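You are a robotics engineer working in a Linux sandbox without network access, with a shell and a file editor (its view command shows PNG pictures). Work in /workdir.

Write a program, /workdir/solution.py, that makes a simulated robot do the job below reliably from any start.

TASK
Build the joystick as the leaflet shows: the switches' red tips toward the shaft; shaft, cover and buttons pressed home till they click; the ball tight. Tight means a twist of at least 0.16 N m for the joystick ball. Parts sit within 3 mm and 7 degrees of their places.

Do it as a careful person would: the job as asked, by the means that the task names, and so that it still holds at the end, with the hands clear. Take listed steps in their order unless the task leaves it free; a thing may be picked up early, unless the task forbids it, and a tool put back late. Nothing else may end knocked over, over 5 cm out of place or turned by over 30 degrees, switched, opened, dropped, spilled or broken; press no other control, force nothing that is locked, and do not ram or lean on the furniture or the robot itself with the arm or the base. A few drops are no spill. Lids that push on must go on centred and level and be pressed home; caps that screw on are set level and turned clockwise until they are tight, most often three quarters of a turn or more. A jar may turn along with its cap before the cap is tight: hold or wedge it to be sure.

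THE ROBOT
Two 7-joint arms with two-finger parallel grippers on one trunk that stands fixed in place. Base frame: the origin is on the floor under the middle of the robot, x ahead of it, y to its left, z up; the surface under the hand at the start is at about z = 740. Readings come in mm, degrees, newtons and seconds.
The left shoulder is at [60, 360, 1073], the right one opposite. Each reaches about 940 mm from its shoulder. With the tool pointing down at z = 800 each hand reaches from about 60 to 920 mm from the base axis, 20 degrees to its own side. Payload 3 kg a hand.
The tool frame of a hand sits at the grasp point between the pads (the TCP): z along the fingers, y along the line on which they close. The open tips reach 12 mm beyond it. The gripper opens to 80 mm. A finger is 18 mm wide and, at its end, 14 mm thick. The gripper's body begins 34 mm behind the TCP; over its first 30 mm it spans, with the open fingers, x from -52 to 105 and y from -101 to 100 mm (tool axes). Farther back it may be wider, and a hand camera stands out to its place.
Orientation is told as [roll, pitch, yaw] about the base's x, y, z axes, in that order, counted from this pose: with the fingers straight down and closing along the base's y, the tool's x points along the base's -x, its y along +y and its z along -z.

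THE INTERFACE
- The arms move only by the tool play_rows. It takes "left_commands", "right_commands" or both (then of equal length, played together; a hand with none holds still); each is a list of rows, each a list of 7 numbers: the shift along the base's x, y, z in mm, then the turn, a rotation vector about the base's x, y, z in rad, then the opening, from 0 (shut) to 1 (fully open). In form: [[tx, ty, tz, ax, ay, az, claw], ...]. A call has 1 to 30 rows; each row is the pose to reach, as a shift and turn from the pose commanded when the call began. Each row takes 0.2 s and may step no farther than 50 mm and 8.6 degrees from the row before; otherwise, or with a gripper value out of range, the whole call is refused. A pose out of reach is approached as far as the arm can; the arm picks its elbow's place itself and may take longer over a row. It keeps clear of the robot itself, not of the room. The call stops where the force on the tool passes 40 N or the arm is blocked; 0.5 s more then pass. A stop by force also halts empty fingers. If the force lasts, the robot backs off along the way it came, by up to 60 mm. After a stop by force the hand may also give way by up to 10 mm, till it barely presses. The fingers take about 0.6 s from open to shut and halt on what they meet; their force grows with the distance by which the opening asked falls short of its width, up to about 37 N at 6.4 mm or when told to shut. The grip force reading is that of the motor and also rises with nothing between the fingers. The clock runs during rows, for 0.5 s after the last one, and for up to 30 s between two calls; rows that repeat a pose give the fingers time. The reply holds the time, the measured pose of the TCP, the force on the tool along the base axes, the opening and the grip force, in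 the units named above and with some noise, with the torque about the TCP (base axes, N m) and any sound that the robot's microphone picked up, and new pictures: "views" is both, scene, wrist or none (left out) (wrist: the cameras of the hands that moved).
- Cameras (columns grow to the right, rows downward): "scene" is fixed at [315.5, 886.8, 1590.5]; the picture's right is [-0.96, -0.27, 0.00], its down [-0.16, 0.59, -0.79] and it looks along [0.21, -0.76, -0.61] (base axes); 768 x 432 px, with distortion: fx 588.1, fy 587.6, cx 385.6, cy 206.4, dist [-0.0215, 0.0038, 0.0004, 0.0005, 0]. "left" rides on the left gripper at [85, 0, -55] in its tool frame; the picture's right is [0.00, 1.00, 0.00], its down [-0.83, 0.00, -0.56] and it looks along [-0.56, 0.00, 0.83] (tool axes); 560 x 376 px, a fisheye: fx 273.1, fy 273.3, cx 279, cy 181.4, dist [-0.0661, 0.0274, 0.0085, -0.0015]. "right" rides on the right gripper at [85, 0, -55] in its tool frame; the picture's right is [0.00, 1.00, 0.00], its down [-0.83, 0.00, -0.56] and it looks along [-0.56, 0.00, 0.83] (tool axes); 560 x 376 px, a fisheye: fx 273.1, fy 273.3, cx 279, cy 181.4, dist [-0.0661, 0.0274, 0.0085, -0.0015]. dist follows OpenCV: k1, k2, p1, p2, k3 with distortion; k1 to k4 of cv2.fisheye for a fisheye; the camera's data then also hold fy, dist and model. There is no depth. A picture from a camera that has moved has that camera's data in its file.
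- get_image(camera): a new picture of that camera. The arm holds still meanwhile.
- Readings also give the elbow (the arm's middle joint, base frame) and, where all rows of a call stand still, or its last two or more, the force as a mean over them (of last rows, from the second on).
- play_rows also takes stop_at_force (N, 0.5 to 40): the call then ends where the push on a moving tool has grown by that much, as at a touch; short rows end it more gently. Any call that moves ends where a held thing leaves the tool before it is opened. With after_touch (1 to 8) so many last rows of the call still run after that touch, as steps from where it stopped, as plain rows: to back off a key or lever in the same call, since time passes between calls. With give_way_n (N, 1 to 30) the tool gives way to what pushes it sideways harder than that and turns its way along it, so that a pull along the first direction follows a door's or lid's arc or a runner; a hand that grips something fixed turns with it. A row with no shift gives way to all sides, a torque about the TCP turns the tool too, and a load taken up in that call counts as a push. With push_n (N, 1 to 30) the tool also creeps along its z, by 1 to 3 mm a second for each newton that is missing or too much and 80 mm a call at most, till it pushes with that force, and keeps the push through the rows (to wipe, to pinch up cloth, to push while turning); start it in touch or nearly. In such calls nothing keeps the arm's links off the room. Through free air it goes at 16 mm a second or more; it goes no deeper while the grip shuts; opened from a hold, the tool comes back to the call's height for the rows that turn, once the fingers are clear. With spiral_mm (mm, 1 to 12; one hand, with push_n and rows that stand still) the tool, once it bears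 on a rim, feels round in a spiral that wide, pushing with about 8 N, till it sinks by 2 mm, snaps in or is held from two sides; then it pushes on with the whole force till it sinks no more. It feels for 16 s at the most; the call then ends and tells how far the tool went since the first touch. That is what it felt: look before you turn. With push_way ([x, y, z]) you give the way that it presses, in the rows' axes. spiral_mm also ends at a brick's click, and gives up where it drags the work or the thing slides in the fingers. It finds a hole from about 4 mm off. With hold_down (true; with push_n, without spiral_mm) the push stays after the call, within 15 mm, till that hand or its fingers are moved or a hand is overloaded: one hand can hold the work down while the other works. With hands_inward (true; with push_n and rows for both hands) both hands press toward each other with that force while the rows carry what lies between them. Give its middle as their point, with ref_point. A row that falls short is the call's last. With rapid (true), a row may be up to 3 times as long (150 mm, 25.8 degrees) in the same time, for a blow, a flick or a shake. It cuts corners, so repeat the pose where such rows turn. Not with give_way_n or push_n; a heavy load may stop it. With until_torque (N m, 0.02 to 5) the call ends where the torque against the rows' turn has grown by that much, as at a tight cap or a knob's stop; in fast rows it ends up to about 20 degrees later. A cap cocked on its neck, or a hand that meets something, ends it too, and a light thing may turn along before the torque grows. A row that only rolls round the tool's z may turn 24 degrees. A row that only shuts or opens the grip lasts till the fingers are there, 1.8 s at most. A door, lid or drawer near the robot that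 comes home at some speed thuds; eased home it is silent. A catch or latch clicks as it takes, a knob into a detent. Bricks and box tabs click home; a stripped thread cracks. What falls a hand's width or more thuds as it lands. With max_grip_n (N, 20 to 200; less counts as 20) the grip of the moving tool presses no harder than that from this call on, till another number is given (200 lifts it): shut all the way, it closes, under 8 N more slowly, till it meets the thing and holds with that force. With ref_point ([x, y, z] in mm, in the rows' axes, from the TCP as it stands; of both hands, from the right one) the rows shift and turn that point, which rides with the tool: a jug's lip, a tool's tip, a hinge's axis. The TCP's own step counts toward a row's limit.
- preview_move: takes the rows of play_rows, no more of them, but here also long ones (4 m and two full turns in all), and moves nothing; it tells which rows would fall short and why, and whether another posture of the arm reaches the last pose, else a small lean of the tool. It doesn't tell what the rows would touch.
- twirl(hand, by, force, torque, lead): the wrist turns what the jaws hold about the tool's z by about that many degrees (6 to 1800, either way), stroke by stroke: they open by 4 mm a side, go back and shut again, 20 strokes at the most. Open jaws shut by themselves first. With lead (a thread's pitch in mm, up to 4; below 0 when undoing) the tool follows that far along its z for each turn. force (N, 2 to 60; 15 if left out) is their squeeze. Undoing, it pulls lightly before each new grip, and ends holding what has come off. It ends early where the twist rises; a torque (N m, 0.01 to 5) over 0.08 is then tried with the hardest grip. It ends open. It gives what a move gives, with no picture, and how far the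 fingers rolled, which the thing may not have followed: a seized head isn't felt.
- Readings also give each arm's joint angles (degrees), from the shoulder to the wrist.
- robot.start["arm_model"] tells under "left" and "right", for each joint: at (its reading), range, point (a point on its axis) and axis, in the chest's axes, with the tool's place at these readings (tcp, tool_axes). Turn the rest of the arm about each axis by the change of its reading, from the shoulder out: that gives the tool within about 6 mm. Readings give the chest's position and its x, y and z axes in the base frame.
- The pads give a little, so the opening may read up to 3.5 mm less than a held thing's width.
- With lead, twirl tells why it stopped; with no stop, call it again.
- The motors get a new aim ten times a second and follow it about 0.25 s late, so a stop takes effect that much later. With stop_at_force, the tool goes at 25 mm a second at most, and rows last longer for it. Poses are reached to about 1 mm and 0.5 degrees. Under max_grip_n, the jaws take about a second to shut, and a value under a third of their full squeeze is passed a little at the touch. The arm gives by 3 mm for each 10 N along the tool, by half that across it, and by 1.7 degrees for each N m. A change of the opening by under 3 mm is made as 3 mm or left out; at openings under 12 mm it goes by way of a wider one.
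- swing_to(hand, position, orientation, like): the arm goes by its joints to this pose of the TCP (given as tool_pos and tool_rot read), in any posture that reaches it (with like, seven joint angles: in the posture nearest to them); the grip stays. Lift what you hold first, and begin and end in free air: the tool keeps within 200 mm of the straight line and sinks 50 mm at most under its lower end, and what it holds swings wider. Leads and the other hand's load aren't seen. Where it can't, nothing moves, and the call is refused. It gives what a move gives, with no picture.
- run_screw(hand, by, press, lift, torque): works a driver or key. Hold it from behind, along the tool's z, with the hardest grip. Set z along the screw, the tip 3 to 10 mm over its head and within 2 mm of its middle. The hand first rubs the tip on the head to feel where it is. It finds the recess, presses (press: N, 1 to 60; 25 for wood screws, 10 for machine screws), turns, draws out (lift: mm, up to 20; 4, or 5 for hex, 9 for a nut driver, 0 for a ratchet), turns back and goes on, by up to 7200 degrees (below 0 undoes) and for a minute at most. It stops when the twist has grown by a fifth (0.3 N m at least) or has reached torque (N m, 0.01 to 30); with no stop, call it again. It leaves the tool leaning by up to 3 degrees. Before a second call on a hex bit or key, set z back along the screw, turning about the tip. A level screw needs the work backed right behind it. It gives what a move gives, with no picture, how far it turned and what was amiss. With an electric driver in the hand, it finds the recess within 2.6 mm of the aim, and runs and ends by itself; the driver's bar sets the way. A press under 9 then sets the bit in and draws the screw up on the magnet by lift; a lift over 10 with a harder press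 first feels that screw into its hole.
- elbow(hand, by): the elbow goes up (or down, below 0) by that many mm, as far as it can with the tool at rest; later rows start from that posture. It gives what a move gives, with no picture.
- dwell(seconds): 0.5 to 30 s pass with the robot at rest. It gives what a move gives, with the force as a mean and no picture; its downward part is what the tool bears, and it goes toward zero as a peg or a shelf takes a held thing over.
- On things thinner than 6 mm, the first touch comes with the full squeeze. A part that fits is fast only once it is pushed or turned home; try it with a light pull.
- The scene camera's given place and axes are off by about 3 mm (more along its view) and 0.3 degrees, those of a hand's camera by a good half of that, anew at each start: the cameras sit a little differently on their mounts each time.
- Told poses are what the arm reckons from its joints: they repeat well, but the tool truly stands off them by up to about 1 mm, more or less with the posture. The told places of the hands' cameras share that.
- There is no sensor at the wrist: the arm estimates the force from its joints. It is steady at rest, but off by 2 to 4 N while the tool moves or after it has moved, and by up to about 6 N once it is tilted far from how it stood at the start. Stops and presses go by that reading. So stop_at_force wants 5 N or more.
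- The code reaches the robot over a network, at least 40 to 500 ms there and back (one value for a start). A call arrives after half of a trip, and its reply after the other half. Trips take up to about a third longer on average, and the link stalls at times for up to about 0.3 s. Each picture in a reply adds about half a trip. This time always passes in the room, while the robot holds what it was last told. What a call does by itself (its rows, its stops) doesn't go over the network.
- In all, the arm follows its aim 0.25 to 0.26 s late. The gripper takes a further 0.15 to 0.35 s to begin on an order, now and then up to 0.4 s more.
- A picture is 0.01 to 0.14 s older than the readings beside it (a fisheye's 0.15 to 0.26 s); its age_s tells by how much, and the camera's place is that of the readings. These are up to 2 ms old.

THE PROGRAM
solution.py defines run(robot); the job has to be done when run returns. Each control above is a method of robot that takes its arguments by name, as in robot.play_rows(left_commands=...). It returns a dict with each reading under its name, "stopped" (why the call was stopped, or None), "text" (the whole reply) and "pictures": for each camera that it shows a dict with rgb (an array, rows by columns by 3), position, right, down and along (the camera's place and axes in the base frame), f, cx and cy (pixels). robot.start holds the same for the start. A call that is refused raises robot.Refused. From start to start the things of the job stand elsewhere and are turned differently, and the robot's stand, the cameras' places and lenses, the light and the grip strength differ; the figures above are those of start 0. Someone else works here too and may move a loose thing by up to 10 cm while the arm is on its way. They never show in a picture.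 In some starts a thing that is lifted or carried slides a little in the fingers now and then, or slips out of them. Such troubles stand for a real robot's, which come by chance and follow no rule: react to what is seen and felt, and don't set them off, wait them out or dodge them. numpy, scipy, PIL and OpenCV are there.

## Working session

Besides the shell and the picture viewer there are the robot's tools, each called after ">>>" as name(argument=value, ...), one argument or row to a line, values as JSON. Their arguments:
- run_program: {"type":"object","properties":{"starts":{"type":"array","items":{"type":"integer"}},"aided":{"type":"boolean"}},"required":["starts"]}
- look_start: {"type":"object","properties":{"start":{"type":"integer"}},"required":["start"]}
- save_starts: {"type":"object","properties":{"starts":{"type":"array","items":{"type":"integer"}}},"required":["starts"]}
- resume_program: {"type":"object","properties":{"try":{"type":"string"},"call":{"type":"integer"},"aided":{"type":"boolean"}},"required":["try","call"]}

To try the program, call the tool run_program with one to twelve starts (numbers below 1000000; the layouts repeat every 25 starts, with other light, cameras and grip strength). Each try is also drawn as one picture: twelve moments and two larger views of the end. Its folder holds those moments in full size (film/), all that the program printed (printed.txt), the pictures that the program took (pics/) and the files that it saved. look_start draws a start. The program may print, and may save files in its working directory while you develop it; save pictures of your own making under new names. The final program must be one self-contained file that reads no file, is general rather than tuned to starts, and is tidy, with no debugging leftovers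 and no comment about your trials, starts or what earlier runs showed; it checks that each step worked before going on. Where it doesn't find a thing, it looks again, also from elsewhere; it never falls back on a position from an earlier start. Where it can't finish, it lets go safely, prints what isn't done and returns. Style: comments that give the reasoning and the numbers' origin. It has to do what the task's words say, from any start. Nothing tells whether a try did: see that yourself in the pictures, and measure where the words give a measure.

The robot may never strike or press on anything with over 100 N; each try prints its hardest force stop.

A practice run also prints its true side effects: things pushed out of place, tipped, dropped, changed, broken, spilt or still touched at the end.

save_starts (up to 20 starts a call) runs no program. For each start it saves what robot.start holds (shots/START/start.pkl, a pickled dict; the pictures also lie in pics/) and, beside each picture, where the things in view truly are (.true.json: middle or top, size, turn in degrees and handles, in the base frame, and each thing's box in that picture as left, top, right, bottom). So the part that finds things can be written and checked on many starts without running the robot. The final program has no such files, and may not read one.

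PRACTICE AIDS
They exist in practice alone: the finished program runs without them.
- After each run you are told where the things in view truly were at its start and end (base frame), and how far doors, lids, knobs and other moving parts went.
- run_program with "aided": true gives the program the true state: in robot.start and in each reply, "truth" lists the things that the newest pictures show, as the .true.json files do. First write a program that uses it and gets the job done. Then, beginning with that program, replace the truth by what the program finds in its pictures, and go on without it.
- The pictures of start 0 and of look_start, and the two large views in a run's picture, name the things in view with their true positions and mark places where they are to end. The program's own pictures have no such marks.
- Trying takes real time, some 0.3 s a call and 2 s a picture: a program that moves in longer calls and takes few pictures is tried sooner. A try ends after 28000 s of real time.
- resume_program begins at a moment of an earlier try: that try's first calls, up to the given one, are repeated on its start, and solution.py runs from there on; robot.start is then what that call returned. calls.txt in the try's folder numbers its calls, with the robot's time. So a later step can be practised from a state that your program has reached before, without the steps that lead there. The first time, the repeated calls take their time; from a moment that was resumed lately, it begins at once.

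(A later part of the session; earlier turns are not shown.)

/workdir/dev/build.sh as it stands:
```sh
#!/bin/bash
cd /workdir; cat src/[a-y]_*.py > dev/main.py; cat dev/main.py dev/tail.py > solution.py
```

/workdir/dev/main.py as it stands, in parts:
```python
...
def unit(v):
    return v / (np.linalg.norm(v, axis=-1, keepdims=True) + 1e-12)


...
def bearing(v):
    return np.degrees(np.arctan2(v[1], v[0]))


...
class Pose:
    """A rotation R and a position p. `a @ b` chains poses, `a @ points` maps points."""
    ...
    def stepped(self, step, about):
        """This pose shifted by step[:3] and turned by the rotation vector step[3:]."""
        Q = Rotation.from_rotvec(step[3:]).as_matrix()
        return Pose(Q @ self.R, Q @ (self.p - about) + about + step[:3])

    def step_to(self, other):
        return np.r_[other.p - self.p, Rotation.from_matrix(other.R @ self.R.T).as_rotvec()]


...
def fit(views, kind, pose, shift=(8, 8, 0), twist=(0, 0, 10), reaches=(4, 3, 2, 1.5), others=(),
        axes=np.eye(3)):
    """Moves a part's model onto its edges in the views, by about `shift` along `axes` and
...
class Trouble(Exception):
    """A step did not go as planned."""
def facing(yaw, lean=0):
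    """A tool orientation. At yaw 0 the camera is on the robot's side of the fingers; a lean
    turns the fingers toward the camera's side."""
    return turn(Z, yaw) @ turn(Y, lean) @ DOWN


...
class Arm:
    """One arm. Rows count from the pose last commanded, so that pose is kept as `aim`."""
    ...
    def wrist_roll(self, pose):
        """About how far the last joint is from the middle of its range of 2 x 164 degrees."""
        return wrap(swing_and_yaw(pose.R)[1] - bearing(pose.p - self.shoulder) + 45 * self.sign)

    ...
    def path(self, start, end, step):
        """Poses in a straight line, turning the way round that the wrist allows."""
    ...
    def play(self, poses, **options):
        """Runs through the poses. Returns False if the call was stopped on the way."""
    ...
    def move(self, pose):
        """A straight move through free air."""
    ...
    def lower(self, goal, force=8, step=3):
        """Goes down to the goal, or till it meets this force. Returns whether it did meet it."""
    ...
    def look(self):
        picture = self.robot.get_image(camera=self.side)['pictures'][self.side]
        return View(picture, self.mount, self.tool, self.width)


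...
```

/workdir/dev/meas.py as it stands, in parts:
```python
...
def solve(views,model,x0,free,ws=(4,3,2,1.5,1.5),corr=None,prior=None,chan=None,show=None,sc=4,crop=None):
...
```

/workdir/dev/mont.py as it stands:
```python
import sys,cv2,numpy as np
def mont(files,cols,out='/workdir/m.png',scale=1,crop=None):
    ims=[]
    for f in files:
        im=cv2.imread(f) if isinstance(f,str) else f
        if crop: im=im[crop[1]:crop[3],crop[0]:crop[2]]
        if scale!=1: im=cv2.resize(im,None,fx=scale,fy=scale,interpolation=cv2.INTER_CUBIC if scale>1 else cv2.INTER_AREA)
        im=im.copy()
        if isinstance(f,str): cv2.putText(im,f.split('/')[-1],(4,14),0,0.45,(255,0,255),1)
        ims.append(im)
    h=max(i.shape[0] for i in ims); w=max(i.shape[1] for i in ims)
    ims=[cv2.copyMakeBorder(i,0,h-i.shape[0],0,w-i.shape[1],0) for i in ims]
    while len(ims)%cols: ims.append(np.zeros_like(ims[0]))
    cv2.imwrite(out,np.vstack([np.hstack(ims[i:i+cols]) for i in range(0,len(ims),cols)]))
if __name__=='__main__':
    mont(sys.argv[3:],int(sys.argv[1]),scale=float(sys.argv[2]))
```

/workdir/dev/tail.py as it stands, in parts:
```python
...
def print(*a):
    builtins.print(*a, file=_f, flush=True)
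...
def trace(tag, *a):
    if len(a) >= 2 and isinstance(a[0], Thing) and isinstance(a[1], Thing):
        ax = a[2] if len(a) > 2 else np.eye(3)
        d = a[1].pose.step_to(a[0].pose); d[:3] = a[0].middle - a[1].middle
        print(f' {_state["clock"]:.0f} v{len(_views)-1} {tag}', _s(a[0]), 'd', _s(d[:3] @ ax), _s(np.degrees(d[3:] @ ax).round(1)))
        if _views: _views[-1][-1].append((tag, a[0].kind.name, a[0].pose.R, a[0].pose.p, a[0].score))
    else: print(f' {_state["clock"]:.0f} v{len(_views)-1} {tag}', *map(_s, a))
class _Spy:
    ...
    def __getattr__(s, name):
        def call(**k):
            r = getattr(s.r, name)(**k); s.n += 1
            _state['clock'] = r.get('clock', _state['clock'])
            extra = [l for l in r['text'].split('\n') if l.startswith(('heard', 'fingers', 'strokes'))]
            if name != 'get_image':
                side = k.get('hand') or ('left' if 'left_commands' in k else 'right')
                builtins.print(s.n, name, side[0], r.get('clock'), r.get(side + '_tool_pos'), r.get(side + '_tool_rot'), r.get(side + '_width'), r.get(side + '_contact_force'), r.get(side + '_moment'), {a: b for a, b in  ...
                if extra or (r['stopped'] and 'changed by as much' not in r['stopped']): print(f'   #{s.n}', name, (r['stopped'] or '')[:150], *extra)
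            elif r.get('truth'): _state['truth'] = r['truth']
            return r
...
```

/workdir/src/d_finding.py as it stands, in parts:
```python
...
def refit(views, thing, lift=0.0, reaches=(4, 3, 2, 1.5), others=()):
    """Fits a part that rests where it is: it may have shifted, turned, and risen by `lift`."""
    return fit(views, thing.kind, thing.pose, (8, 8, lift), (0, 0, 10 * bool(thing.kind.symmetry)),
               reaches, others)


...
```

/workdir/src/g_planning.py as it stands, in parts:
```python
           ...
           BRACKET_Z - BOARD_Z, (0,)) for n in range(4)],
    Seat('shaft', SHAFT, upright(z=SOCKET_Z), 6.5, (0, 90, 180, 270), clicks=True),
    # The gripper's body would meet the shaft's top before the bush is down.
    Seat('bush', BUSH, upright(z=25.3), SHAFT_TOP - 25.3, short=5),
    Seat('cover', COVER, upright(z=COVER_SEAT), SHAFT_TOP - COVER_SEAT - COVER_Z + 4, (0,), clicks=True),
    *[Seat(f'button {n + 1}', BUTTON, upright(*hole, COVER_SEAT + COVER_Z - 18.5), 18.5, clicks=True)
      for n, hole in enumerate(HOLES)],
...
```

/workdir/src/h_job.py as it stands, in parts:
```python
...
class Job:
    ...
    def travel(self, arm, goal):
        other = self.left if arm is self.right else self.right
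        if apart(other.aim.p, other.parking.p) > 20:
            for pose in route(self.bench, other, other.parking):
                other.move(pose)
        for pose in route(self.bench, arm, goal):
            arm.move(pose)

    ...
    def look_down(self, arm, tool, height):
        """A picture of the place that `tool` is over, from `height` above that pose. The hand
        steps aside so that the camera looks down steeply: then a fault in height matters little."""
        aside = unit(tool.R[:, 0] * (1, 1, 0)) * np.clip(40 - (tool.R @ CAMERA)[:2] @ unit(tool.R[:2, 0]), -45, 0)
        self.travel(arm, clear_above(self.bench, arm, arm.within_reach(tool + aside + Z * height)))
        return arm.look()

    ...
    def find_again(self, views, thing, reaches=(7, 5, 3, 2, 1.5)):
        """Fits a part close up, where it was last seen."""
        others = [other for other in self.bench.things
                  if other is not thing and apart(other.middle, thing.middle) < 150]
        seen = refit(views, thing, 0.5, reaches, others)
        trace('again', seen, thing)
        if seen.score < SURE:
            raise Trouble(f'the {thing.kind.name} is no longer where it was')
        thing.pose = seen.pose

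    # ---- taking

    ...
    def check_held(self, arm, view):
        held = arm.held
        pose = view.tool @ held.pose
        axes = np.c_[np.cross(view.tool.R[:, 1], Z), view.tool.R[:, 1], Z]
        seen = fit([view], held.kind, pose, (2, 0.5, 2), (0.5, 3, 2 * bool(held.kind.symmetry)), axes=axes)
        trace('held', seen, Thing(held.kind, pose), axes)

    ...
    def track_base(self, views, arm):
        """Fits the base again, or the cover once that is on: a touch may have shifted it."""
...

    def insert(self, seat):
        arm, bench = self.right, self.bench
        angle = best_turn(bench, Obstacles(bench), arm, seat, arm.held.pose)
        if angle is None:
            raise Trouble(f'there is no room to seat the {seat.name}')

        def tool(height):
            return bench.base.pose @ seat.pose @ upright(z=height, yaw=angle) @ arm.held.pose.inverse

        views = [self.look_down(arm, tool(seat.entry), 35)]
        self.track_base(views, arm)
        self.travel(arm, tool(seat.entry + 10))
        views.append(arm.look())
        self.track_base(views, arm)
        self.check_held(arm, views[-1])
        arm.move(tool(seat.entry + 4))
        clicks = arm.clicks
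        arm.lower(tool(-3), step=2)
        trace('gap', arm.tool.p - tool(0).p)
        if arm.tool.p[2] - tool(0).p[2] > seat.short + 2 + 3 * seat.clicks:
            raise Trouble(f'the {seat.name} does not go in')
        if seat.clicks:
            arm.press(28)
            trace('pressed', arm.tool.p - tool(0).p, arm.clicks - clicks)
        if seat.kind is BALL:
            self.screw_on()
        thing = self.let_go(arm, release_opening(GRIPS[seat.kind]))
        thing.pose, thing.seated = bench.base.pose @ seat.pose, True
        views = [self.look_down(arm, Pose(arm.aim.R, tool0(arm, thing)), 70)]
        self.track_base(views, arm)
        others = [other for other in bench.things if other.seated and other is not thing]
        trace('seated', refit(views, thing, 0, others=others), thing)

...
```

```bash
cd /workdir && python - <<'E'
p='/workdir/src/h_job.py'; s=open(p).read()
s=s.replace('''        thing.pose = seen.pose

''','''        thing.pose = seen.pose

''')
i=s.index("        views = [self.look_down(arm, tool(seat.entry), 35)]"); j=s.index("        if seat.clicks:\n")
s=s[:i]+'''        clicks = arm.clicks
        for _ in range(3):
            views = [self.look_down(arm, tool(seat.entry), 35)]
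            self.track_base(views, arm)
            self.travel(arm, tool(seat.entry + 10))
            views.append(arm.look())
            self.track_base(views, arm)
            self.check_held(arm, views[-1])
            if self.feel_in(seat, tool(0)):
                break
            arm.move(Pose(arm.aim.R, (*arm.aim.p[:2], tool(seat.entry + 10).p[2])))
        else:
            raise Trouble(f'the {seat.name} does not go in')
'''+s[j:]
s=s.replace('''    def insert(self, seat):''','''    def feel_in(self, seat, home):
        """Lowers the part into its seat, where the hand is at `home`. Returns whether it went in."""
        arm, aim = self.right, home

        def is_in():
            trace('gap', arm.tool.p - home.p)
            return arm.tool.p[2] - home.p[2] < seat.short + 1.9

        arm.move(home + Z * (seat.entry + 3))
        for _ in range(3):
            arm.lower(aim + Z * -3, step=2)
            if is_in():
                return True
            # The hand lands up to 1 mm off its aim, which is more than the play of the fits.
            miss = (arm.tool.p - home.p) * (1, 1, 0)
            if np.linalg.norm(miss) < 0.3:
                break
            aim = aim + -0.7 * miss
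            arm.move(Pose(aim.R, (*aim.p[:2], arm.tool.p[2] + 3)))
        arm.lower(aim + Z * -3, step=2)
        if is_in():
            return True
        arm.play([arm.aim] * 3, push_n=10, spiral_mm=2.5, push_way=[0, 0, -1])
        arm.aim = arm.tool
        return is_in()

    def insert(self, seat):''')
open(p,'w').write(s)
p='/workdir/src/d_finding.py'; s=open(p).read()
s=s.replace('''    """Fits a part that rests where it is: it may have shifted, turned, and risen by `lift`."""
    return fit(views, thing.kind, thing.pose, (8, 8, lift), (0, 0, 10 * bool(thing.kind.symmetry)),
               reaches, others)
''','''    """Fits a part that rests where it is: it may have shifted and turned. Rounded edges seem
    up to `lift` off their height; the fit allows for that, but the part keeps its height."""
    seen = fit(views, thing.kind, thing.pose, (8, 8, lift), (0, 0, 10 * bool(thing.kind.symmetry)),
               reaches, others)
    seen.pose = Pose(seen.pose.R, (*seen.pose.p[:2], thing.pose.p[2]))
    return seen
''')
open(p,'w').write(s)
p='/workdir/src/g_planning.py'; s=open(p).read()
s=s.replace("(0, 90, 180, 270), clicks=True)","(0, 90, 180, 270), short=1.5, clicks=True)")
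s=s.replace("COVER_Z + 4, (0,), clicks=True)","COVER_Z + 4, (0,), short=1.5, clicks=True)")
s=s.replace("- 18.5), 18.5, clicks=True)","- 18.5), 18.5, short=5, clicks=True)")
open(p,'w').write(s)
E
dev/build.sh
```

```text
(no output)
```

>>> run_program(
  starts=[0],
  aided=true,
)

```text
start 0: the program ran to its end; ended at 132 s after 74 calls; force stops 0; side effects: none; picture: runs/016_start0/film.png
truly, at the start (base frame, mm): micro switch middle [641.0, -324.0, 745.0], turned 133.0 degrees; micro switch middle [498.0, -168.0, 745.0], turned -47.0 degrees; micro switch middle [612.0, 77.0, 745.0], turned -50.0 degrees; micro switch middle [747.0, -156.0, 745.0], turned 49.0 degrees; centring bush middle [774.0, -78.0, 747.0], turned -137.0 degrees; dust washer middle [702.0, -324.0, 752.0], turned -108.0 degrees; shaft sleeve middle [535.0, -407.0, 746.0], turned 177.0 degrees; joystick shaft middle [721.0, -264.0, 777.0], turned -108.0 degrees; joystick cover middle [757.0, 111.0, 763.0], turned 81.0 degrees; fire button middle [605.0, 16.0, 754.0], turned -77.0 degrees; fire button middle [536.0, 125.0, 754.0], turned 123.0 degrees; joystick ball middle [562.0, 214.0, 756.0], turned 61.0 degrees; blue adapter middle [600.0, 275.0, 748.0], turned -98.0 degrees; parts block middle [712.0, -294.0, 745.0], turned -108.0 degrees; screw tin middle [695.0, 275.0, 750.0], turned -70.0 degrees; joystick base middle [630.0, -130.0, 750.0], turned -90.0 degrees
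truly, at the end (base frame, mm): micro switch middle [641.0, -324.0, 745.0], turned 133.0 degrees; micro switch middle [498.0, -168.0, 745.0], turned -47.0 degrees; micro switch middle [656.0, -106.0, 760.0], turned 90.0 degrees; micro switch middle [630.0, -131.0, 760.0], turned 0.0 degrees; centring bush middle [774.0, -78.0, 747.0], turned -137.0 degrees; dust washer middle [702.0, -324.0, 752.0], turned -108.0 degrees; shaft sleeve middle [535.0, -407.0, 746.0], turned 177.0 degrees; joystick shaft middle [721.0, -264.0, 777.0], turned -108.0 degrees; joystick cover middle [757.0, 111.0, 763.0], turned 81.0 degrees; fire button middle [605.0, 16.0, 754.0], turned -77.0 degrees; fire button middle [536.0, 125.0, 754.0], turned 123.0 degrees; joystick ball middle [562.0, 214.0, 756.0], turned 61.0 degrees; joystick base middle [630.0, -130.0, 750.0], turned -90.0 degrees; parts block middle [712.0, -294.0, 745.0], turned -108.0 degrees; white kit box inner wall middle [463.0, 460.0, 741.0], turned to 0.0 degrees (shut 90.0, open 0.0); white kit box wall top middle [487.0, 460.0, 741.0], turned to -0.0 degrees (shut 90.0, open 0.0)
truly, parts that move: white kit box inner wall turns from 90 (shut) to 0 (open) degrees: 0 at the start, 0 to 0 on the way, 0 at the end; white kit box wall top turns from 90 (shut) to 0 (open) degrees: -0 at the start, -0 to -0 on the way, -0 at the end; white kit box right front ear turns from 90 (shut) to 0 (open) degrees: -0 at the start, -0 to -0 on the way, -0 at the end; white kit box front wall turns from 90 (shut) to 0 (open) degrees: -0 at the start, -0 to -0 on the way, -0 at the end; white kit box right side turns from 90 (shut) to 0 (open) degrees: 0 at the start, 0 to 0 on the way, 0 at the end
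Stopped: the right arm was stopped: stopped in row 3 (right hand): the arm was blocked; the commanded pose is now the measured one. Not done: switch 3, switch 4, shaft, bush, cover, button 1, button 2, washer, sleeve, ball
clock 132 real 147 cpu 24
```

```bash
cd /workdir && cat runs/016_start0/log.txt | sed 's/\[0.0, 0.0, /[/'
```

```text
== switch 1 #30 t=72
 80 v12 again switch(748.3,-156.9,740.5 y48.9 t0.0 s0.87) d [-0.76, 0.04, 0.0] [-0.4]
 81 v13 again switch(748.3,-157.1,740.5 y49.0 t0.0 s0.74) d [0.01, -0.15, 0.0] [0.0]
 86 v14 held switch(748.2,-156.3,741.8 y48.7 t2.2 s0.72) d [0.35, -0.1, 1.31] [0.0, -2.2, -0.3]
 90 v15 base base(629.7,-104.8,740.5 y-90.3 t0.0 s0.77) d [-0.07, 0.69, 0.0] [0.0]
 92 v16 base base(629.7,-104.7,740.5 y-90.2 t0.0 s0.54) d [0.03, 0.05, 0.0] [0.0]
 92 v16 held switch(630.1,-131.5,770.8 y-0.1 t7.0 s0.45) d [-0.72, -0.0, 2.08] [-0.0, -6.8, 0.3]
 96 v16 gap [0.1, -0.48, 0.2]
 100 v17 base base(629.7,-104.5,740.5 y-90.3 t0.0 s0.76) d [0.01, 0.25, 0.0] [-0.0]
 100 v17 seated switch(629.6,-131.4,755.5 y-0.5 t0.0 s0.87) d [0.0, 0.21, 0.0] [-0.2]
== switch 2 #51 t=100
 104 v18 again switch(610.6,77.2,740.5 y-49.6 t0.0 s0.92) d [-0.34, -0.31, 0.0] [0.1]
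 106 v19 again switch(610.5,77.1,740.5 y-49.2 t0.0 s0.49) d [-0.06, -0.12, 0.0] [0.3]
 111 v20 held switch(610.8,77.6,741.4 y-49.4 t0.8 s0.75) d [0.64, 0.01, 0.88] [-0.0, 0.9, 0.0]
 118 v21 base base(629.1,-105.5,740.5 y-90.0 t0.0 s0.80) d [-0.53, -1.05, 0.0] [0.3]
 121 v22 base base(629.1,-105.4,740.5 y-89.9 t0.0 s0.70) d [0.03, 0.13, 0.0] [0.1]
 121 v22 held switch(655.9,-106.1,770.8 y90.0 t2.3 s0.75) d [0.28, 0.12, 1.27] [0.0, -2.3, -0.1]
 124 v22 gap [0.28, -0.34, 0.1]
 128 v23 base base(629.2,-105.7,740.5 y-90.1 t0.0 s0.80) d [0.01, -0.31, 0.0] [-0.2]
 128 v23 seated switch(656.8,-105.7,755.5 y90.6 t0.0 s0.81) d [0.45, -0.0, 0.0] [0.7]
== switch 3 #72 t=128
   #73 play_rows stopped in row 5 (right hand): the arm was blocked; the commanded pose is now the measured one
switch 3: the right arm was stopped: stopped in row 5 (right hand): the arm was blocked; the commanded pose is now the measured one
   #74 play_rows stopped in row 3 (right hand): the arm was blocked; the commanded pose is now the measured one
Stopped: the right arm was stopped: stopped in row 3 (right hand): the arm was blocked; the commanded pose is now the measured one. Not done: switch 3, switch 4, shaft, bush, cover, button 1, button 2, washer, sleeve, ball
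clock 132 real 147 cpu 24
```

```bash
cd /workdir && tail -6 runs/016_start0/calls.log | cut -c1-200; python - <<'E'
import pickle,numpy as np
d=pickle.load(open('shots/0/start.pkl','rb'))
for j in d['arm_model']['right']['joints'] if isinstance(d['arm_model']['right'],dict) and 'joints' in d['arm_model']['right'] else [d['arm_model']['right']]: print(j)
print({k:v for k,v in d['arm_model']['right'].items() if k!='joints'})
print([ (j['at'],j['range']) for j in d['arm_model']['left']['joints']])
E
ls runs/016_start0/film; cp runs/016_start0/film/$(ls runs/016_start0/film | tail -1) m.png
```

```text
68 play_rows r 124.3 [656.3, -105.7, 773.2] [0.2, 0.0, -179.9] 26.9 [-1.5, 1.1, 0.5] [-0.28, -0.24, -0.01] {'stop_at_force': 8} stopped in row 7 (right hand): the force on the tool changed by as much 
69 play_rows r 125.9 [656.3, -105.7, 773.2] [0.2, 0.0, -179.9] 35.8 [-1.3, 1.2, 0.1] [-0.27, -0.23, -0.01] {} None []
70 play_rows r 126.8 [655.8, -105.7, 790.2] [0.2, 0.0, -179.9] 35.8 [-2.1, 1.0, 0.0] [-0.22, -0.17, 0.01] {} None []
71 play_rows r 128.3 [611.7, -105.2, 842.7] [0.2, 0.1, -179.9] 35.8 [-1.7, 0.4, -0.4] [0.05, -0.23, 0.13] {} None []
73 play_rows r 130.5 [546.1, -143.0, 837.6] [0.1, 0.5, -160.6] 35.8 [-1.1, -0.1, 0.1] [0.08, -0.27, 0.1] {} stopped in row 5 (right hand): the arm was blocked; the commanded pose is now the measured o
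74 play_rows r 131.7 [546.5, -142.3, 857.4] [0.1, 0.7, -160.7] 35.8 [-0.8, 0.9, -0.4] [-0.17, -0.06, 0.04] {} stopped in row 3 (right hand): the arm was blocked; the commanded pose is now the measured
{'at': [-8.11, -13.13, -0.47, 136.28, -0.12, 56.84, -8.54], 'range': [[-164.0, 164.0], [-99.0, 99.0], [-164.0, 164.0], [6.0, 174.0], [-164.0, 164.0], [-33.0, 179.0], [-209.0, 119.0]], 'point': [[60.0, -360.0, 0.0], [60.0, -360.0, 0.0], [-11.1, -349.9, 307.7], [68.4, -361.9, 326.5], [430.9, -416.3, 185.6], [430.9, -416.3, 185.6], [518.0, -429.3, 78.6]], 'axis': [[0.0, 0.0, 1.0], [0.1411, 0.99, 0.0], [-0.2249, 0.0321, 0.9738], [0.1491, 0.9888, 0.0019], [0.8281, -0.1238, -0.5468], [0.148, 0.989, 0.0002], [0.0003, 0.0001, -1.0]], 'slides': [False, False, False, False, False, False, False], 'tcp': [518.0, -429.3, -21.4], 'tool_axes': [[-1.0, -0.0005, -0.0003], [-0.0005, 1.0, 0.0001], [0.0003, 0.0001, -1.0]]}
{'at': [-8.11, -13.13, -0.47, 136.28, -0.12, 56.84, -8.54], 'range': [[-164.0, 164.0], [-99.0, 99.0], [-164.0, 164.0], [6.0, 174.0], [-164.0, 164.0], [-33.0, 179.0], [-209.0, 119.0]], 'point': [[60.0, -360.0, 0.0], [60.0, -360.0, 0.0], [-11.1, -349.9, 307.7], [68.4, -361.9, 326.5], [430.9, -416.3, 185.6], [430.9, -416.3, 185.6], [518.0, -429.3, 78.6]], 'axis': [[0.0, 0.0, 1.0], [0.1411, 0.99, 0.0], [-0.2249, 0.0321, 0.9738], [0.1491, 0.9888, 0.0019], [0.8281, -0.1238, -0.5468], [0.148, 0.989, 0.0002], [0.0003, 0.0001, -1.0]], 'slides': [False, False, False, False, False, False, False], 'tcp': [518.0, -429.3, -21.4], 'tool_axes': [[-1.0, -0.0005, -0.0003], [-0.0005, 1.0, 0.0001], [0.0003, 0.0001, -1.0]]}
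00_0s.png
01_10s.png
02_17s.png
03_29s.png
04_42s.png
05_72s.png
06_78s.png
07_90s.png
08_103s.png
09_118s.png
10_124s.png
11_132s.pngTraceback (most recent call last):
  File "<stdin>", line 5, in <module>
KeyError: 'joints'
```

View /workdir/runs/016_start0/film.png

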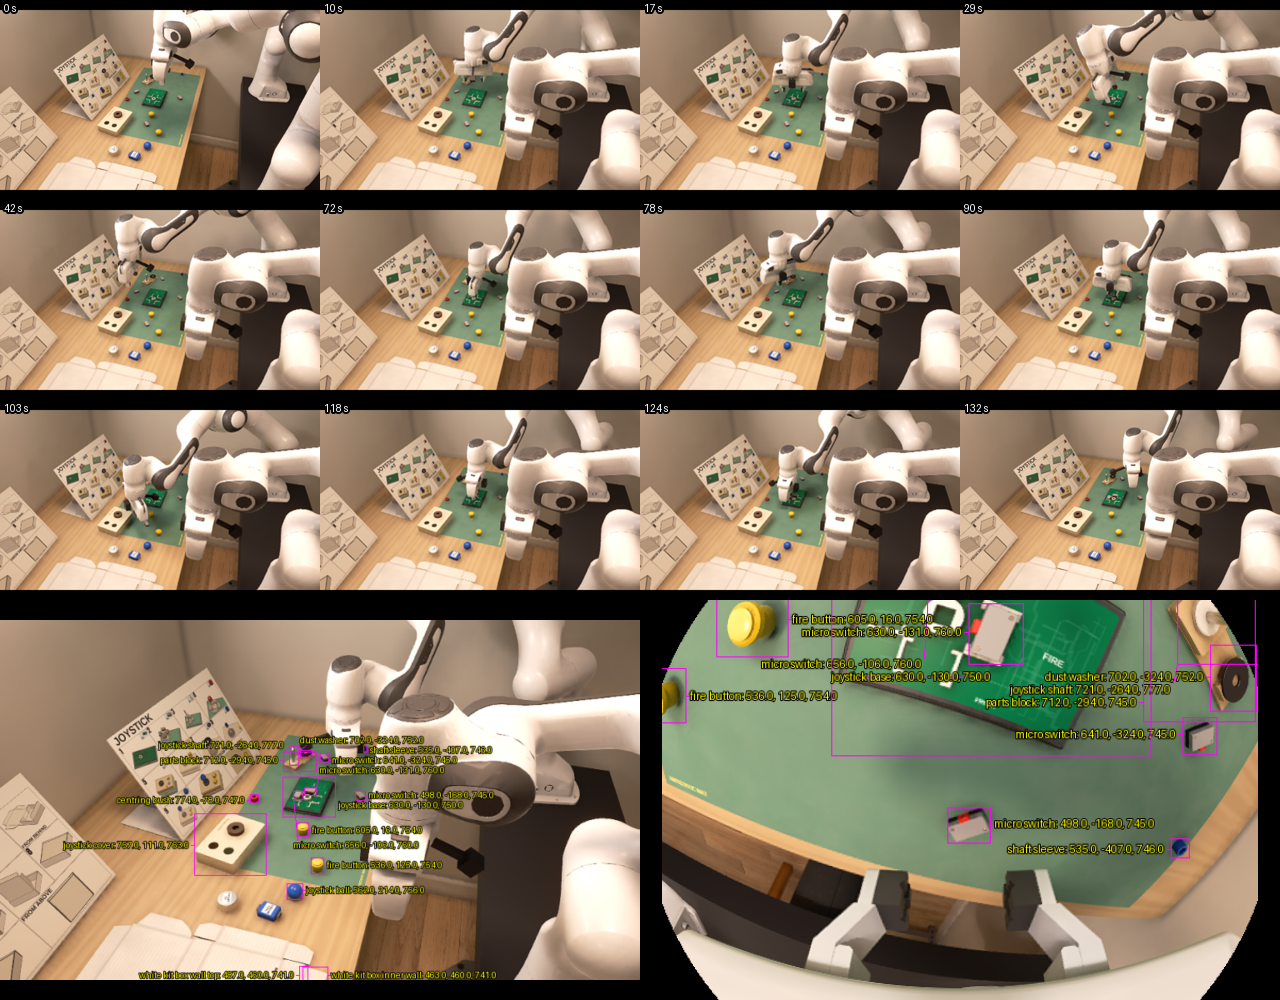

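```bash
cd /workdir && sed -i "s/r.get(side + '_moment'), {a/r.get(side + '_moment'), 'E', r.get(side + '_elbow'), r.get(side + '_joint angles'), {a/" dev/tail.py && cat dev/main.py dev/tail.py > solution.py && cat >> solution.py <<'E'
def _run(robot):
    print(robot.start['text'])
    arm=Arm(robot,'right'); arm.opening=36
    p=robot.get_image(camera='scene')
    r=robot.elbow(hand='right',by=60); print([l for l in r['text'].split('\n') if not l.startswith('left')])
E
```

```text
(no output)
```

>>> resume_program(
  try="runs/016_start0",
  call=73,
)

```text
start 0: the program ran to its end; ended at 133 s after 2 calls; force stops 0; side effects: none; picture: runs/017_start0/film.png
truly, at the start (base frame, mm): micro switch middle [641.0, -324.0, 745.0], turned 133.0 degrees; micro switch middle [498.0, -168.0, 745.0], turned -47.0 degrees; micro switch middle [612.0, 77.0, 745.0], turned -50.0 degrees; micro switch middle [747.0, -156.0, 745.0], turned 49.0 degrees; centring bush middle [774.0, -78.0, 747.0], turned -137.0 degrees; dust washer middle [702.0, -324.0, 752.0], turned -108.0 degrees; shaft sleeve middle [535.0, -407.0, 746.0], turned 177.0 degrees; joystick shaft middle [721.0, -264.0, 777.0], turned -108.0 degrees; joystick cover middle [757.0, 111.0, 763.0], turned 81.0 degrees; fire button middle [605.0, 16.0, 754.0], turned -77.0 degrees; fire button middle [536.0, 125.0, 754.0], turned 123.0 degrees; joystick ball middle [562.0, 214.0, 756.0], turned 61.0 degrees; blue adapter middle [600.0, 275.0, 748.0], turned -98.0 degrees; parts block middle [712.0, -294.0, 745.0], turned -108.0 degrees; screw tin middle [695.0, 275.0, 750.0], turned -70.0 degrees; joystick base middle [630.0, -130.0, 750.0], turned -90.0 degrees
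truly, at the end (base frame, mm): micro switch middle [641.0, -324.0, 745.0], turned 133.0 degrees; micro switch middle [498.0, -168.0, 745.0], turned -47.0 degrees; micro switch middle [656.0, -106.0, 760.0], turned 90.0 degrees; micro switch middle [630.0, -131.0, 760.0], turned 0.0 degrees; centring bush middle [774.0, -78.0, 747.0], turned -137.0 degrees; dust washer middle [702.0, -324.0, 752.0], turned -108.0 degrees; shaft sleeve middle [535.0, -407.0, 746.0], turned 177.0 degrees; joystick shaft middle [721.0, -264.0, 777.0], turned -108.0 degrees; joystick cover middle [757.0, 111.0, 763.0], turned 81.0 degrees; fire button middle [605.0, 16.0, 754.0], turned -77.0 degrees; fire button middle [536.0, 125.0, 754.0], turned 123.0 degrees; joystick ball middle [562.0, 214.0, 756.0], turned 61.0 degrees; joystick base middle [630.0, -130.0, 750.0], turned -90.0 degrees; parts block middle [712.0, -294.0, 745.0], turned -108.0 degrees; white kit box inner wall middle [463.0, 460.0, 741.0], turned to 0.0 degrees (shut 90.0, open 0.0); white kit box wall top middle [487.0, 460.0, 741.0], turned to -0.0 degrees (shut 90.0, open 0.0)
truly, parts that move: white kit box inner wall turns from 90 (shut) to 0 (open) degrees: 0 at the start, 0 to 0 on the way, 0 at the end; white kit box wall top turns from 90 (shut) to 0 (open) degrees: -0 at the start, -0 to -0 on the way, -0 at the end; white kit box right front ear turns from 90 (shut) to 0 (open) degrees: -0 at the start, -0 to -0 on the way, -0 at the end; white kit box front wall turns from 90 (shut) to 0 (open) degrees: -0 at the start, -0 to -0 on the way, -0 at the end; white kit box right side turns from 90 (shut) to 0 (open) degrees: 0 at the start, 0 to 0 on the way, 0 at the end
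['clock: 132.6', 'right_tool_pos: [546.6, -142.8, 838.6]', 'right_tool_rot: [-0.1, 0.4, -160.8]', 'right_contact_force: [-0.6, 0.4, -0.8]', 'right_moment: [-0.09, -0.13, 0.01]', 'right_width: 35.8', 'right_finger_force: 0.0', 'right_joint angles: [8.0, 20.8, 15.1, 131.0, -10.8, 28.9, -167.6]', 'right_elbow: [242.0, -312.9, 1340.1]', 'chest position: [-0.2, 0.2, 1073.0]', 'chest axes: [[1.0, 0.0, 0.0], [0.0, 1.0, -0.0001], [0.0, 0.0001, 1.0]]', 'stops so far: 1']
clock 133 real 2 cpu 0
```

```bash
cd /workdir && cat runs/017_start0/log.txt | grep -v ^left
```

```text
clock: 130.5
right_tool_pos: [546.1, -142.9, 837.6]
right_tool_rot: [0.1, 0.5, -160.6]
right_contact_force: [-1.1, -0.1, 0.1]
right_moment: [0.08, -0.27, 0.1]
right_width: 35.8
right_finger_force: 0.0
right_joint angles: [-35.1, 38.0, 57.3, 127.5, -51.3, 41.6, -140.9]
right_elbow: [287.9, -435.2, 1295.0]
right joints allow a turn about the tool's z of: [330.0, -70.0]
the right forearm leant on something, up to 39 N
chest position: [-0.3, 0.1, 1073.0]
chest axes: [[1.0, -0.0001, 0.0001], [0.0001, 1.0, 0.0], [-0.0001, 0.0, 1.0]]
stops so far: 1
stopped in row 5 (right hand): the arm was blocked; the commanded pose is now the measured one
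['clock: 132.6', 'right_tool_pos: [546.6, -142.8, 838.6]', 'right_tool_rot: [-0.1, 0.4, -160.8]', 'right_contact_force: [-0.6, 0.4, -0.8]', 'right_moment: [-0.09, -0.13, 0.01]', 'right_width: 35.8', 'right_finger_force: 0.0', 'right_joint angles: [8.0, 20.8, 15.1, 131.0, -10.8, 28.9, -167.6]', 'right_elbow: [242.0, -312.9, 1340.1]', 'chest position: [-0.2, 0.2, 1073.0]', 'chest axes: [[1.0, 0.0, 0.0], [0.0, 1.0, -0.0001], [0.0, 0.0001, 1.0]]', 'stops so far: 1']
clock 133 real 2 cpu 0
```

```bash
cd /workdir && python - <<'E'
import json
for s in range(25):
    t=json.load(open(f'shots/{s}/pics/000_scene.true.json'))['things'] if __import__('os').path.exists(f'shots/{s}/pics/000_scene.true.json') else None
    import glob
    if t is None: t=json.load(open(glob.glob(f'shots/{s}/pics/*scene.true.json')[0]))['things']
    print(s,[x['centre'][:2] for x in t if x['name']=='joystick base'],end='; ')
E
cat dev/main.py dev/tail.py > solution.py && cat >> solution.py <<'E'
def _run(robot):
    L=Arm(robot,'left'); L.move(L.parking)
    arm=Arm(robot,'right')
    def say(t): print(t,arm.reply['right_elbow'],[round(a) for a in arm.reply['right_joint angles']],round(arm.wrist_roll(arm.aim)))
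    P=(600,-130,880)
    for yaw in (0,40,80,120,160,200,200,120,60,0,-50,-90,0,90,180,90,0):
        if np.allclose(facing(yaw),arm.aim.R,atol=0.02): arm.play([arm.aim]*20)
        arm.move(Pose(facing(yaw),P)); say(yaw)
    for yaw in (0,60,180):
      for p in ((600,100,880),(480,-130,880),(600,-400,880),(780,-200,880),P):
        arm.move(Pose(facing(yaw),p)); say((yaw,p))
E
```

```text
0 [[630.0, -130.0]]; 1 [[630.0, -230.0]]; 2 [[680.0, -130.0]]; 3 []; 4 [[680.0, -230.0]]; 5 [[630.0, -230.0]]; 6 []; 7 [[780.0, -130.0]]; 8 [[630.0, -180.0]]; 9 []; 10 [[780.0, -180.0]]; 11 [[680.0, -230.0]]; 12 [[630.0, -130.0]]; 13 []; 14 [[730.0, -230.0]]; 15 []; 16 []; 17 [[730.0, -130.0]]; 18 [[680.0, -130.0]]; 19 [[730.0, -130.0]]; 20 [[680.0, -130.0]]; 21 []; 22 []; 23 [[730.0, -230.0]]; 24 [[730.0, -130.0]]; 
```

>>> run_program(
  starts=[1],
  aided=true,
)

```text
start 1: the program ran to its end; ended at 96 s after 34 calls; force stops 0; side effects: none; picture: runs/018_start1/film.png
truly, at the start (base frame, mm): micro switch middle [497.0, -432.0, 745.0], turned -42.0 degrees; micro switch middle [754.0, -389.0, 745.0], turned 109.0 degrees; micro switch middle [547.0, -528.0, 745.0], turned -7.0 degrees; micro switch middle [458.0, -178.0, 745.0], turned 8.0 degrees; centring bush middle [450.0, -436.0, 747.0], turned -112.0 degrees; dust washer middle [634.0, -423.0, 752.0], turned -97.0 degrees; shaft sleeve middle [531.0, -270.0, 746.0], turned 155.0 degrees; joystick shaft middle [641.0, -360.0, 777.0], turned -97.0 degrees; joystick cover middle [724.0, -32.0, 763.0], turned 25.0 degrees; fire button middle [516.0, -72.0, 754.0], turned 101.0 degrees; fire button middle [584.0, 98.0, 754.0], turned -107.0 degrees; joystick ball middle [472.0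, -302.0, 756.0], turned 70.0 degrees; joystick base middle [630.0, -230.0, 750.0], turned -90.0 degrees; blue adapter middle [600.0, 175.0, 748.0], turned -98.0 degrees; white kit box right front ear middle [510.0, 252.0, 741.0], turned to -0.0 degrees (shut 90.0, open 0.0); screw tin middle [695.0, 175.0, 750.0], turned -70.0 degrees
truly, at the end (base frame, mm): micro switch middle [497.0, -432.0, 745.0], turned -42.0 degrees; micro switch middle [754.0, -389.0, 745.0], turned 109.0 degrees; micro switch middle [547.0, -528.0, 745.0], turned -7.0 degrees; micro switch middle [458.0, -178.0, 745.0], turned 8.0 degrees; centring bush middle [450.0, -436.0, 747.0], turned -112.0 degrees; dust washer middle [634.0, -423.0, 752.0], turned -97.0 degrees; shaft sleeve middle [531.0, -270.0, 746.0], turned 155.0 degrees; joystick shaft middle [641.0, -360.0, 777.0], turned -97.0 degrees; joystick cover middle [724.0, -32.0, 763.0], turned 25.0 degrees; fire button middle [516.0, -72.0, 754.0], turned 101.0 degrees; fire button middle [584.0, 98.0, 754.0], turned -107.0 degrees; joystick ball middle [472.0, -302.0, 756.0], turned 70.0 degrees; joystick base middle [630.0, -230.0, 750.0], turned -90.0 degrees; parts block middle [637.0, -392.0, 745.0], turned -97.0 degrees; blue adapter middle [600.0, 175.0, 748.0], turned -98.0 degrees; white kit box inner wall middle [463.0, 360.0, 741.0], turned to 0.0 degrees (shut 90.0, open 0.0)
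truly, parts that move: white kit box right front ear turns from 90 (shut) to 0 (open) degrees: -0 at the start, -0 to -0 on the way, -0 at the end; white kit box inner wall turns from 90 (shut) to 0 (open) degrees: 0 at the start, 0 to 0 on the way, 0 at the end; white kit box wall top turns from 90 (shut) to 0 (open) degrees: -0 at the start, -0 to -0 on the way, -0 at the end; white kit box front wall turns from 90 (shut) to 0 (open) degrees: -0 at the start, -0 to -0 on the way, -0 at the end; white kit box left front ear turns from 90 (shut) to 0 (open) degrees: -0 at the start, -0 to -0 on the way, -0 at the end; white kit box right side turns from 90 (shut) to 0 (open) degrees: 0 at the start, 0 to 0 on the way, 0 at the end
(180, (600, -130, 880)) [285.0, -398.1, 1307.0] [-26, 34, 51, 117, -37, 46, -133] 112
clock 96 real 68 cpu 0
```

```bash
cd /workdir && cat runs/018_start1/log.txt
```

```text
0 [256.2, -323.1, 1331.9] [2, 24, 22, 119, -13, 40, 32] -68
40 [261.0, -335.8, 1330.2] [-4, 25, 28, 119, -18, 40, -5] -28
80 [267.9, -355.1, 1324.0] [-12, 27, 36, 119, -24, 42, -41] 12
120 [274.9, -372.1, 1317.8] [-18, 29, 42, 118, -29, 43, -77] 52
160 [285.0, -396.1, 1307.1] [-25, 34, 50, 118, -36, 46, -114] 92
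200 [292.0, -416.0, 1295.2] [-30, 38, 56, 117, -42, 48, -149] 132
200 [291.8, -416.0, 1295.8] [-30, 38, 56, 117, -42, 48, -149] 132
120 [275.0, -371.1, 1318.1] [-18, 29, 42, 118, -29, 43, -78] 52
60 [265.0, -345.8, 1326.9] [-8, 26, 32, 118, -21, 41, -23] -8
0 [256.0, -323.1, 1332.0] [2, 24, 21, 119, -13, 40, 32] -68
-50 [248.0, -306.1, 1334.0] [11, 22, 12, 119, -7, 39, 78] -118
-90 [245.1, -296.9, 1335.1] [16, 22, 7, 119, -5, 39, 116] -158
0 [256.1, -322.9, 1331.9] [2, 24, 21, 119, -13, 40, 32] -68
90 [270.0, -359.1, 1323.2] [-14, 28, 37, 118, -25, 42, -50] 22
180 [289.0, -404.9, 1302.1] [-28, 35, 53, 117, -39, 47, -132] 112
90 [269.1, -358.0, 1324.1] [-13, 27, 37, 118, -24, 42, -51] 22
0 [255.9, -323.0, 1332.0] [2, 24, 22, 119, -14, 40, 32] -68
(0, (600, 100, 880)) [299.0, -226.0, 1251.0] [23, 43, 22, 87, -19, 54, 51] -85
(0, (480, -130, 880)) [178.0, -318.9, 1375.0] [3, 8, 25, 142, -7, 31, 34] -74
(0, (600, -400, 880)) [224.1, -389.9, 1354.1] [-16, 16, 12, 129, -6, 35, 0] -41
(0, (780, -200, 880)) [345.0, -328.1, 1230.0] [2, 47, 14, 78, -12, 57, 19] -58
(0, (600, -130, 880)) [252.0, -314.9, 1333.1] [6, 23, 17, 119, -11, 39, 30] -68
(60, (600, 100, 880)) [309.0, -237.0, 1245.1] [18, 45, 28, 86, -24, 55, -6] -25
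(60, (480, -130, 880)) [184.1, -328.1, 1374.0] [-7, 9, 35, 142, -10, 31, -24] -14
(60, (600, -400, 880)) [222.9, -410.2, 1352.1] [-28, 17, 24, 129, -12, 36, -56] 19
(60, (780, -200, 880)) [348.0, -344.1, 1226.0] [-3, 48, 21, 77, -18, 58, -38] 2
(60, (600, -130, 880)) [258.8, -332.0, 1329.9] [-2, 24, 26, 119, -16, 40, -26] -8
(180, (600, 100, 880)) [333.1, -267.0, 1227.0] [7, 51, 44, 86, -39, 59, -119] 95
(180, (480, -130, 880)) [210.0, -380.2, 1361.9] [-36, 18, 62, 140, -29, 34, -131] 106
(180, (600, -400, 880)) [216.1, -477.9, 1335.1] [-56, 26, 52, 128, -32, 40, -162] 139
(180, (780, -200, 880)) [358.1, -387.9, 1204.9] [-16, 55, 41, 76, -37, 63, -150] 122
(180, (600, -130, 880)) [285.0, -398.1, 1307.0] [-26, 34, 51, 117, -37, 46, -133] 112
clock 96 real 68 cpu 0
```

```bash
cd /workdir && cat > dev/kin.py <<'E'
from util import *
st=pickle.load(open('shots/0/start.pkl','rb')); M=st['arm_model']['right']
q0=np.array(M['at']); PT=np.array(M['point'])+(0,0,1073); AX=np.array(M['axis']); T0=Pose(np.array(M['tool_axes']).T,np.array(M['tcp'])+(0,0,1073)); RG=np.array(M['range'])
u,_,v=np.linalg.svd(T0.R); T0.R=u@v
def fk(q):
    T=Pose(); pts=[];axs=[]
    for i in range(7):
        pts.append(T@PT[i]); axs.append(T.R@AX[i]); T=T@Pose().stepped(np.r_[0,0,0,unit(AX[i])*np.radians(q[i]-q0[i])],PT[i])
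    t=T@T0; pts=np.array(pts); axs=np.array(axs)
    return t,np.r_[np.cross(axs,t.p-pts).T,axs.T],pts,axs
def follow(q,poses):
    out=[]
    for p in poses:
        for _ in range(3):
            t,J,pts,ax=fk(q); W=np.r_[1,1,1,300,300,300]
            A=J*W[:,None]; q=q+np.degrees(A.T@np.linalg.solve(A@A.T+4*np.eye(6),t.step_to(p)*W))
        out.append(q)
    return out
def swivel(q,d):
    t0=fk(q)[0]
    for _ in range(20):
        n=np.linalg.svd(fk(q)[1])[2][-1]; n*=np.sign(n[0]); q=follow(q+n*d/20,[t0])[-1]
    return q
class R: start=st
arm=Arm(R,'right')
def go(q,p): return follow(q,arm.path(fk(q)[0],p,20))
if __name__=='__main__':
    q=q0
    for yaw,p in [(0,(600,-130,880)),(180,(600,-130,880)),(180,(600,-400,880))]:
        q=go(q,Pose(facing(yaw),p))[-1]; print(fk(q)[2][3].round(),q.round())
    H=Pose(facing(45),(600,-250,950))
    for d in (0,30,45,60):
        qh=swivel(go(q0,H)[-1],d); print('home',d,qh.round(),fk(qh)[2][3].round())
        for p in ((430,-460),(600,-465),(780,-440),(450,-600),(750,-600),(430,-130),(630,-105),(780,-105),(600,130),(450,200)):
            row=[]
            for roll in (-155,0,155):
                P=np.array([*p,760.]); t=Pose(facing(roll+45+bearing(P-arm.shoulder)),P); qs=go(qh,t); q=qs[-1]; pts=fk(q)[2]
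                row.append(f'ey {pts[3][1]:.0f} ez {pts[3][2]:.0f} j1 {q[0]:.0f} j6 {q[5]:.0f} j7 {q[6]:.0f}')
            if d in (0,45): print('  ',p,' | '.join(row))
E
python dev/kin.py
```

```text
[ 249. -307. 1334.] [ 10.  23.  13. 119.  -8.  39.  28.]
[ 277. -376. 1317.] [ -19.   30.   44.  118.  -30.   43. -137.]
[ 218. -452. 1343.] [ -48.   22.   43.  128.  -25.   38. -167.]
home 0 [  3.  10.   9. 126.  -2.  45. -32.] [ 193. -341. 1371.]
   (430, -460) ey -376 ez 1342 j1 -2 j6 6 j7 90 | ey -407 ez 1343 j1 -15 j6 4 j7 -46 | ey -437 ez 1342 j1 -28 j6 6 j7 -181
   (600, -465) ey -349 ez 1287 j1 8 j6 24 j7 93 | ey -408 ez 1292 j1 -12 j6 22 j7 -44 | ey -467 ez 1286 j1 -32 j6 24 j7 -182
   (780, -440) ey -344 ez 1174 j1 8 j6 47 j7 99 | ey -400 ez 1182 j1 -8 j6 45 j7 -44 | ey -455 ez 1170 j1 -24 j6 48 j7 -187
   (450, -600) ey -418 ez 1320 j1 -9 j6 15 j7 88 | ey -457 ez 1324 j1 -26 j6 12 j7 -51 | ey -492 ez 1324 j1 -42 j6 13 j7 -189
   (750, -600) ey -407 ez 1165 j1 -3 j6 49 j7 98 | ey -458 ez 1176 j1 -18 j6 46 j7 -46 | ey -509 ez 1168 j1 -33 j6 48 j7 -189
   (430, -130) ey -246 ez 1331 j1 36 j6 10 j7 106 | ey -282 ez 1329 j1 19 j6 11 j7 -31 | ey -327 ez 1321 j1 0 j6 15 j7 -168
   (630, -105) ey -223 ez 1254 j1 33 j6 31 j7 103 | ey -283 ez 1254 j1 13 j6 31 j7 -36 | ey -345 ez 1235 j1 -5 j6 37 j7 -176
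   (780, -105) ey -230 ez 1132 j1 27 j6 53 j7 105 | ey -272 ez 1133 j1 13 j6 53 j7 -40 | ey -310 ez 1118 j1 2 j6 57 j7 -187
   (600, 130) ey -143 ez 1177 j1 46 j6 46 j7 107 | ey -184 ez 1172 j1 30 j6 47 j7 -36 | ey -223 ez 1150 j1 17 j6 53 j7 -181
   (450, 200) ey -120 ez 1218 j1 55 j6 38 j7 110 | ey -156 ez 1209 j1 38 j6 41 j7 -31 | ey -192 ez 1184 j1 24 j6 47 j7 -176
home 30 [ 23.  10. -12. 126.   3.  45. -36.] [ 189. -323. 1371.]
home 45 [ 34.  10. -22. 126.   6.  45. -37.] [ 187. -313. 1370.]
   (430, -460) ey -315 ez 1332 j1 24 j6 13 j7 68 | ey -363 ez 1340 j1 4 j6 7 j7 -71 | ey -398 ez 1343 j1 -11 j6 5 j7 -207
   (600, -465) ey -276 ez 1263 j1 29 j6 32 j7 77 | ey -344 ez 1286 j1 10 j6 24 j7 -63 | ey -405 ez 1292 j1 -11 j6 22 j7 -200
   (780, -440) ey -295 ez 1150 j1 21 j6 53 j7 89 | ey -345 ez 1175 j1 7 j6 47 j7 -56 | ey -403 ez 1182 j1 -9 j6 45 j7 -198
   (450, -600) ey -352 ez 1300 j1 14 j6 24 j7 70 | ey -407 ez 1317 j1 -5 j6 16 j7 -71 | ey -449 ez 1324 j1 -22 j6 13 j7 -210
   (750, -600) ey -364 ez 1140 j1 9 j6 55 j7 89 | ey -408 ez 1166 j1 -3 j6 48 j7 -57 | ey -460 ez 1176 j1 -19 j6 46 j7 -200
   (430, -130) ey -198 ez 1324 j1 58 j6 14 j7 83 | ey -238 ez 1330 j1 40 j6 10 j7 -54 | ey -275 ez 1330 j1 22 j6 10 j7 -189
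   (630, -105) ey -161 ez 1236 j1 53 j6 37 j7 87 | ey -221 ez 1254 j1 34 j6 31 j7 -53 | ey -282 ez 1254 j1 13 j6 31 j7 -191
   (780, -105) ey -195 ez 1117 j1 38 j6 57 j7 96 | ey -232 ez 1133 j1 26 j6 53 j7 -50 | ey -274 ez 1133 j1 13 j6 53 j7 -195
   (600, 130) ey -105 ez 1164 j1 61 j6 49 j7 96 | ey -143 ez 1177 j1 46 j6 46 j7 -48 | ey -185 ez 1171 j1 30 j6 47 j7 -190
   (450, 200) ey -86 ez 1209 j1 73 j6 41 j7 96 | ey -119 ez 1218 j1 56 j6 38 j7 -45 | ey -155 ez 1210 j1 39 j6 40 j7 -187
home 60 [ 44.  11. -33. 125.   9.  45. -40.] [ 185. -302. 1369.]
```

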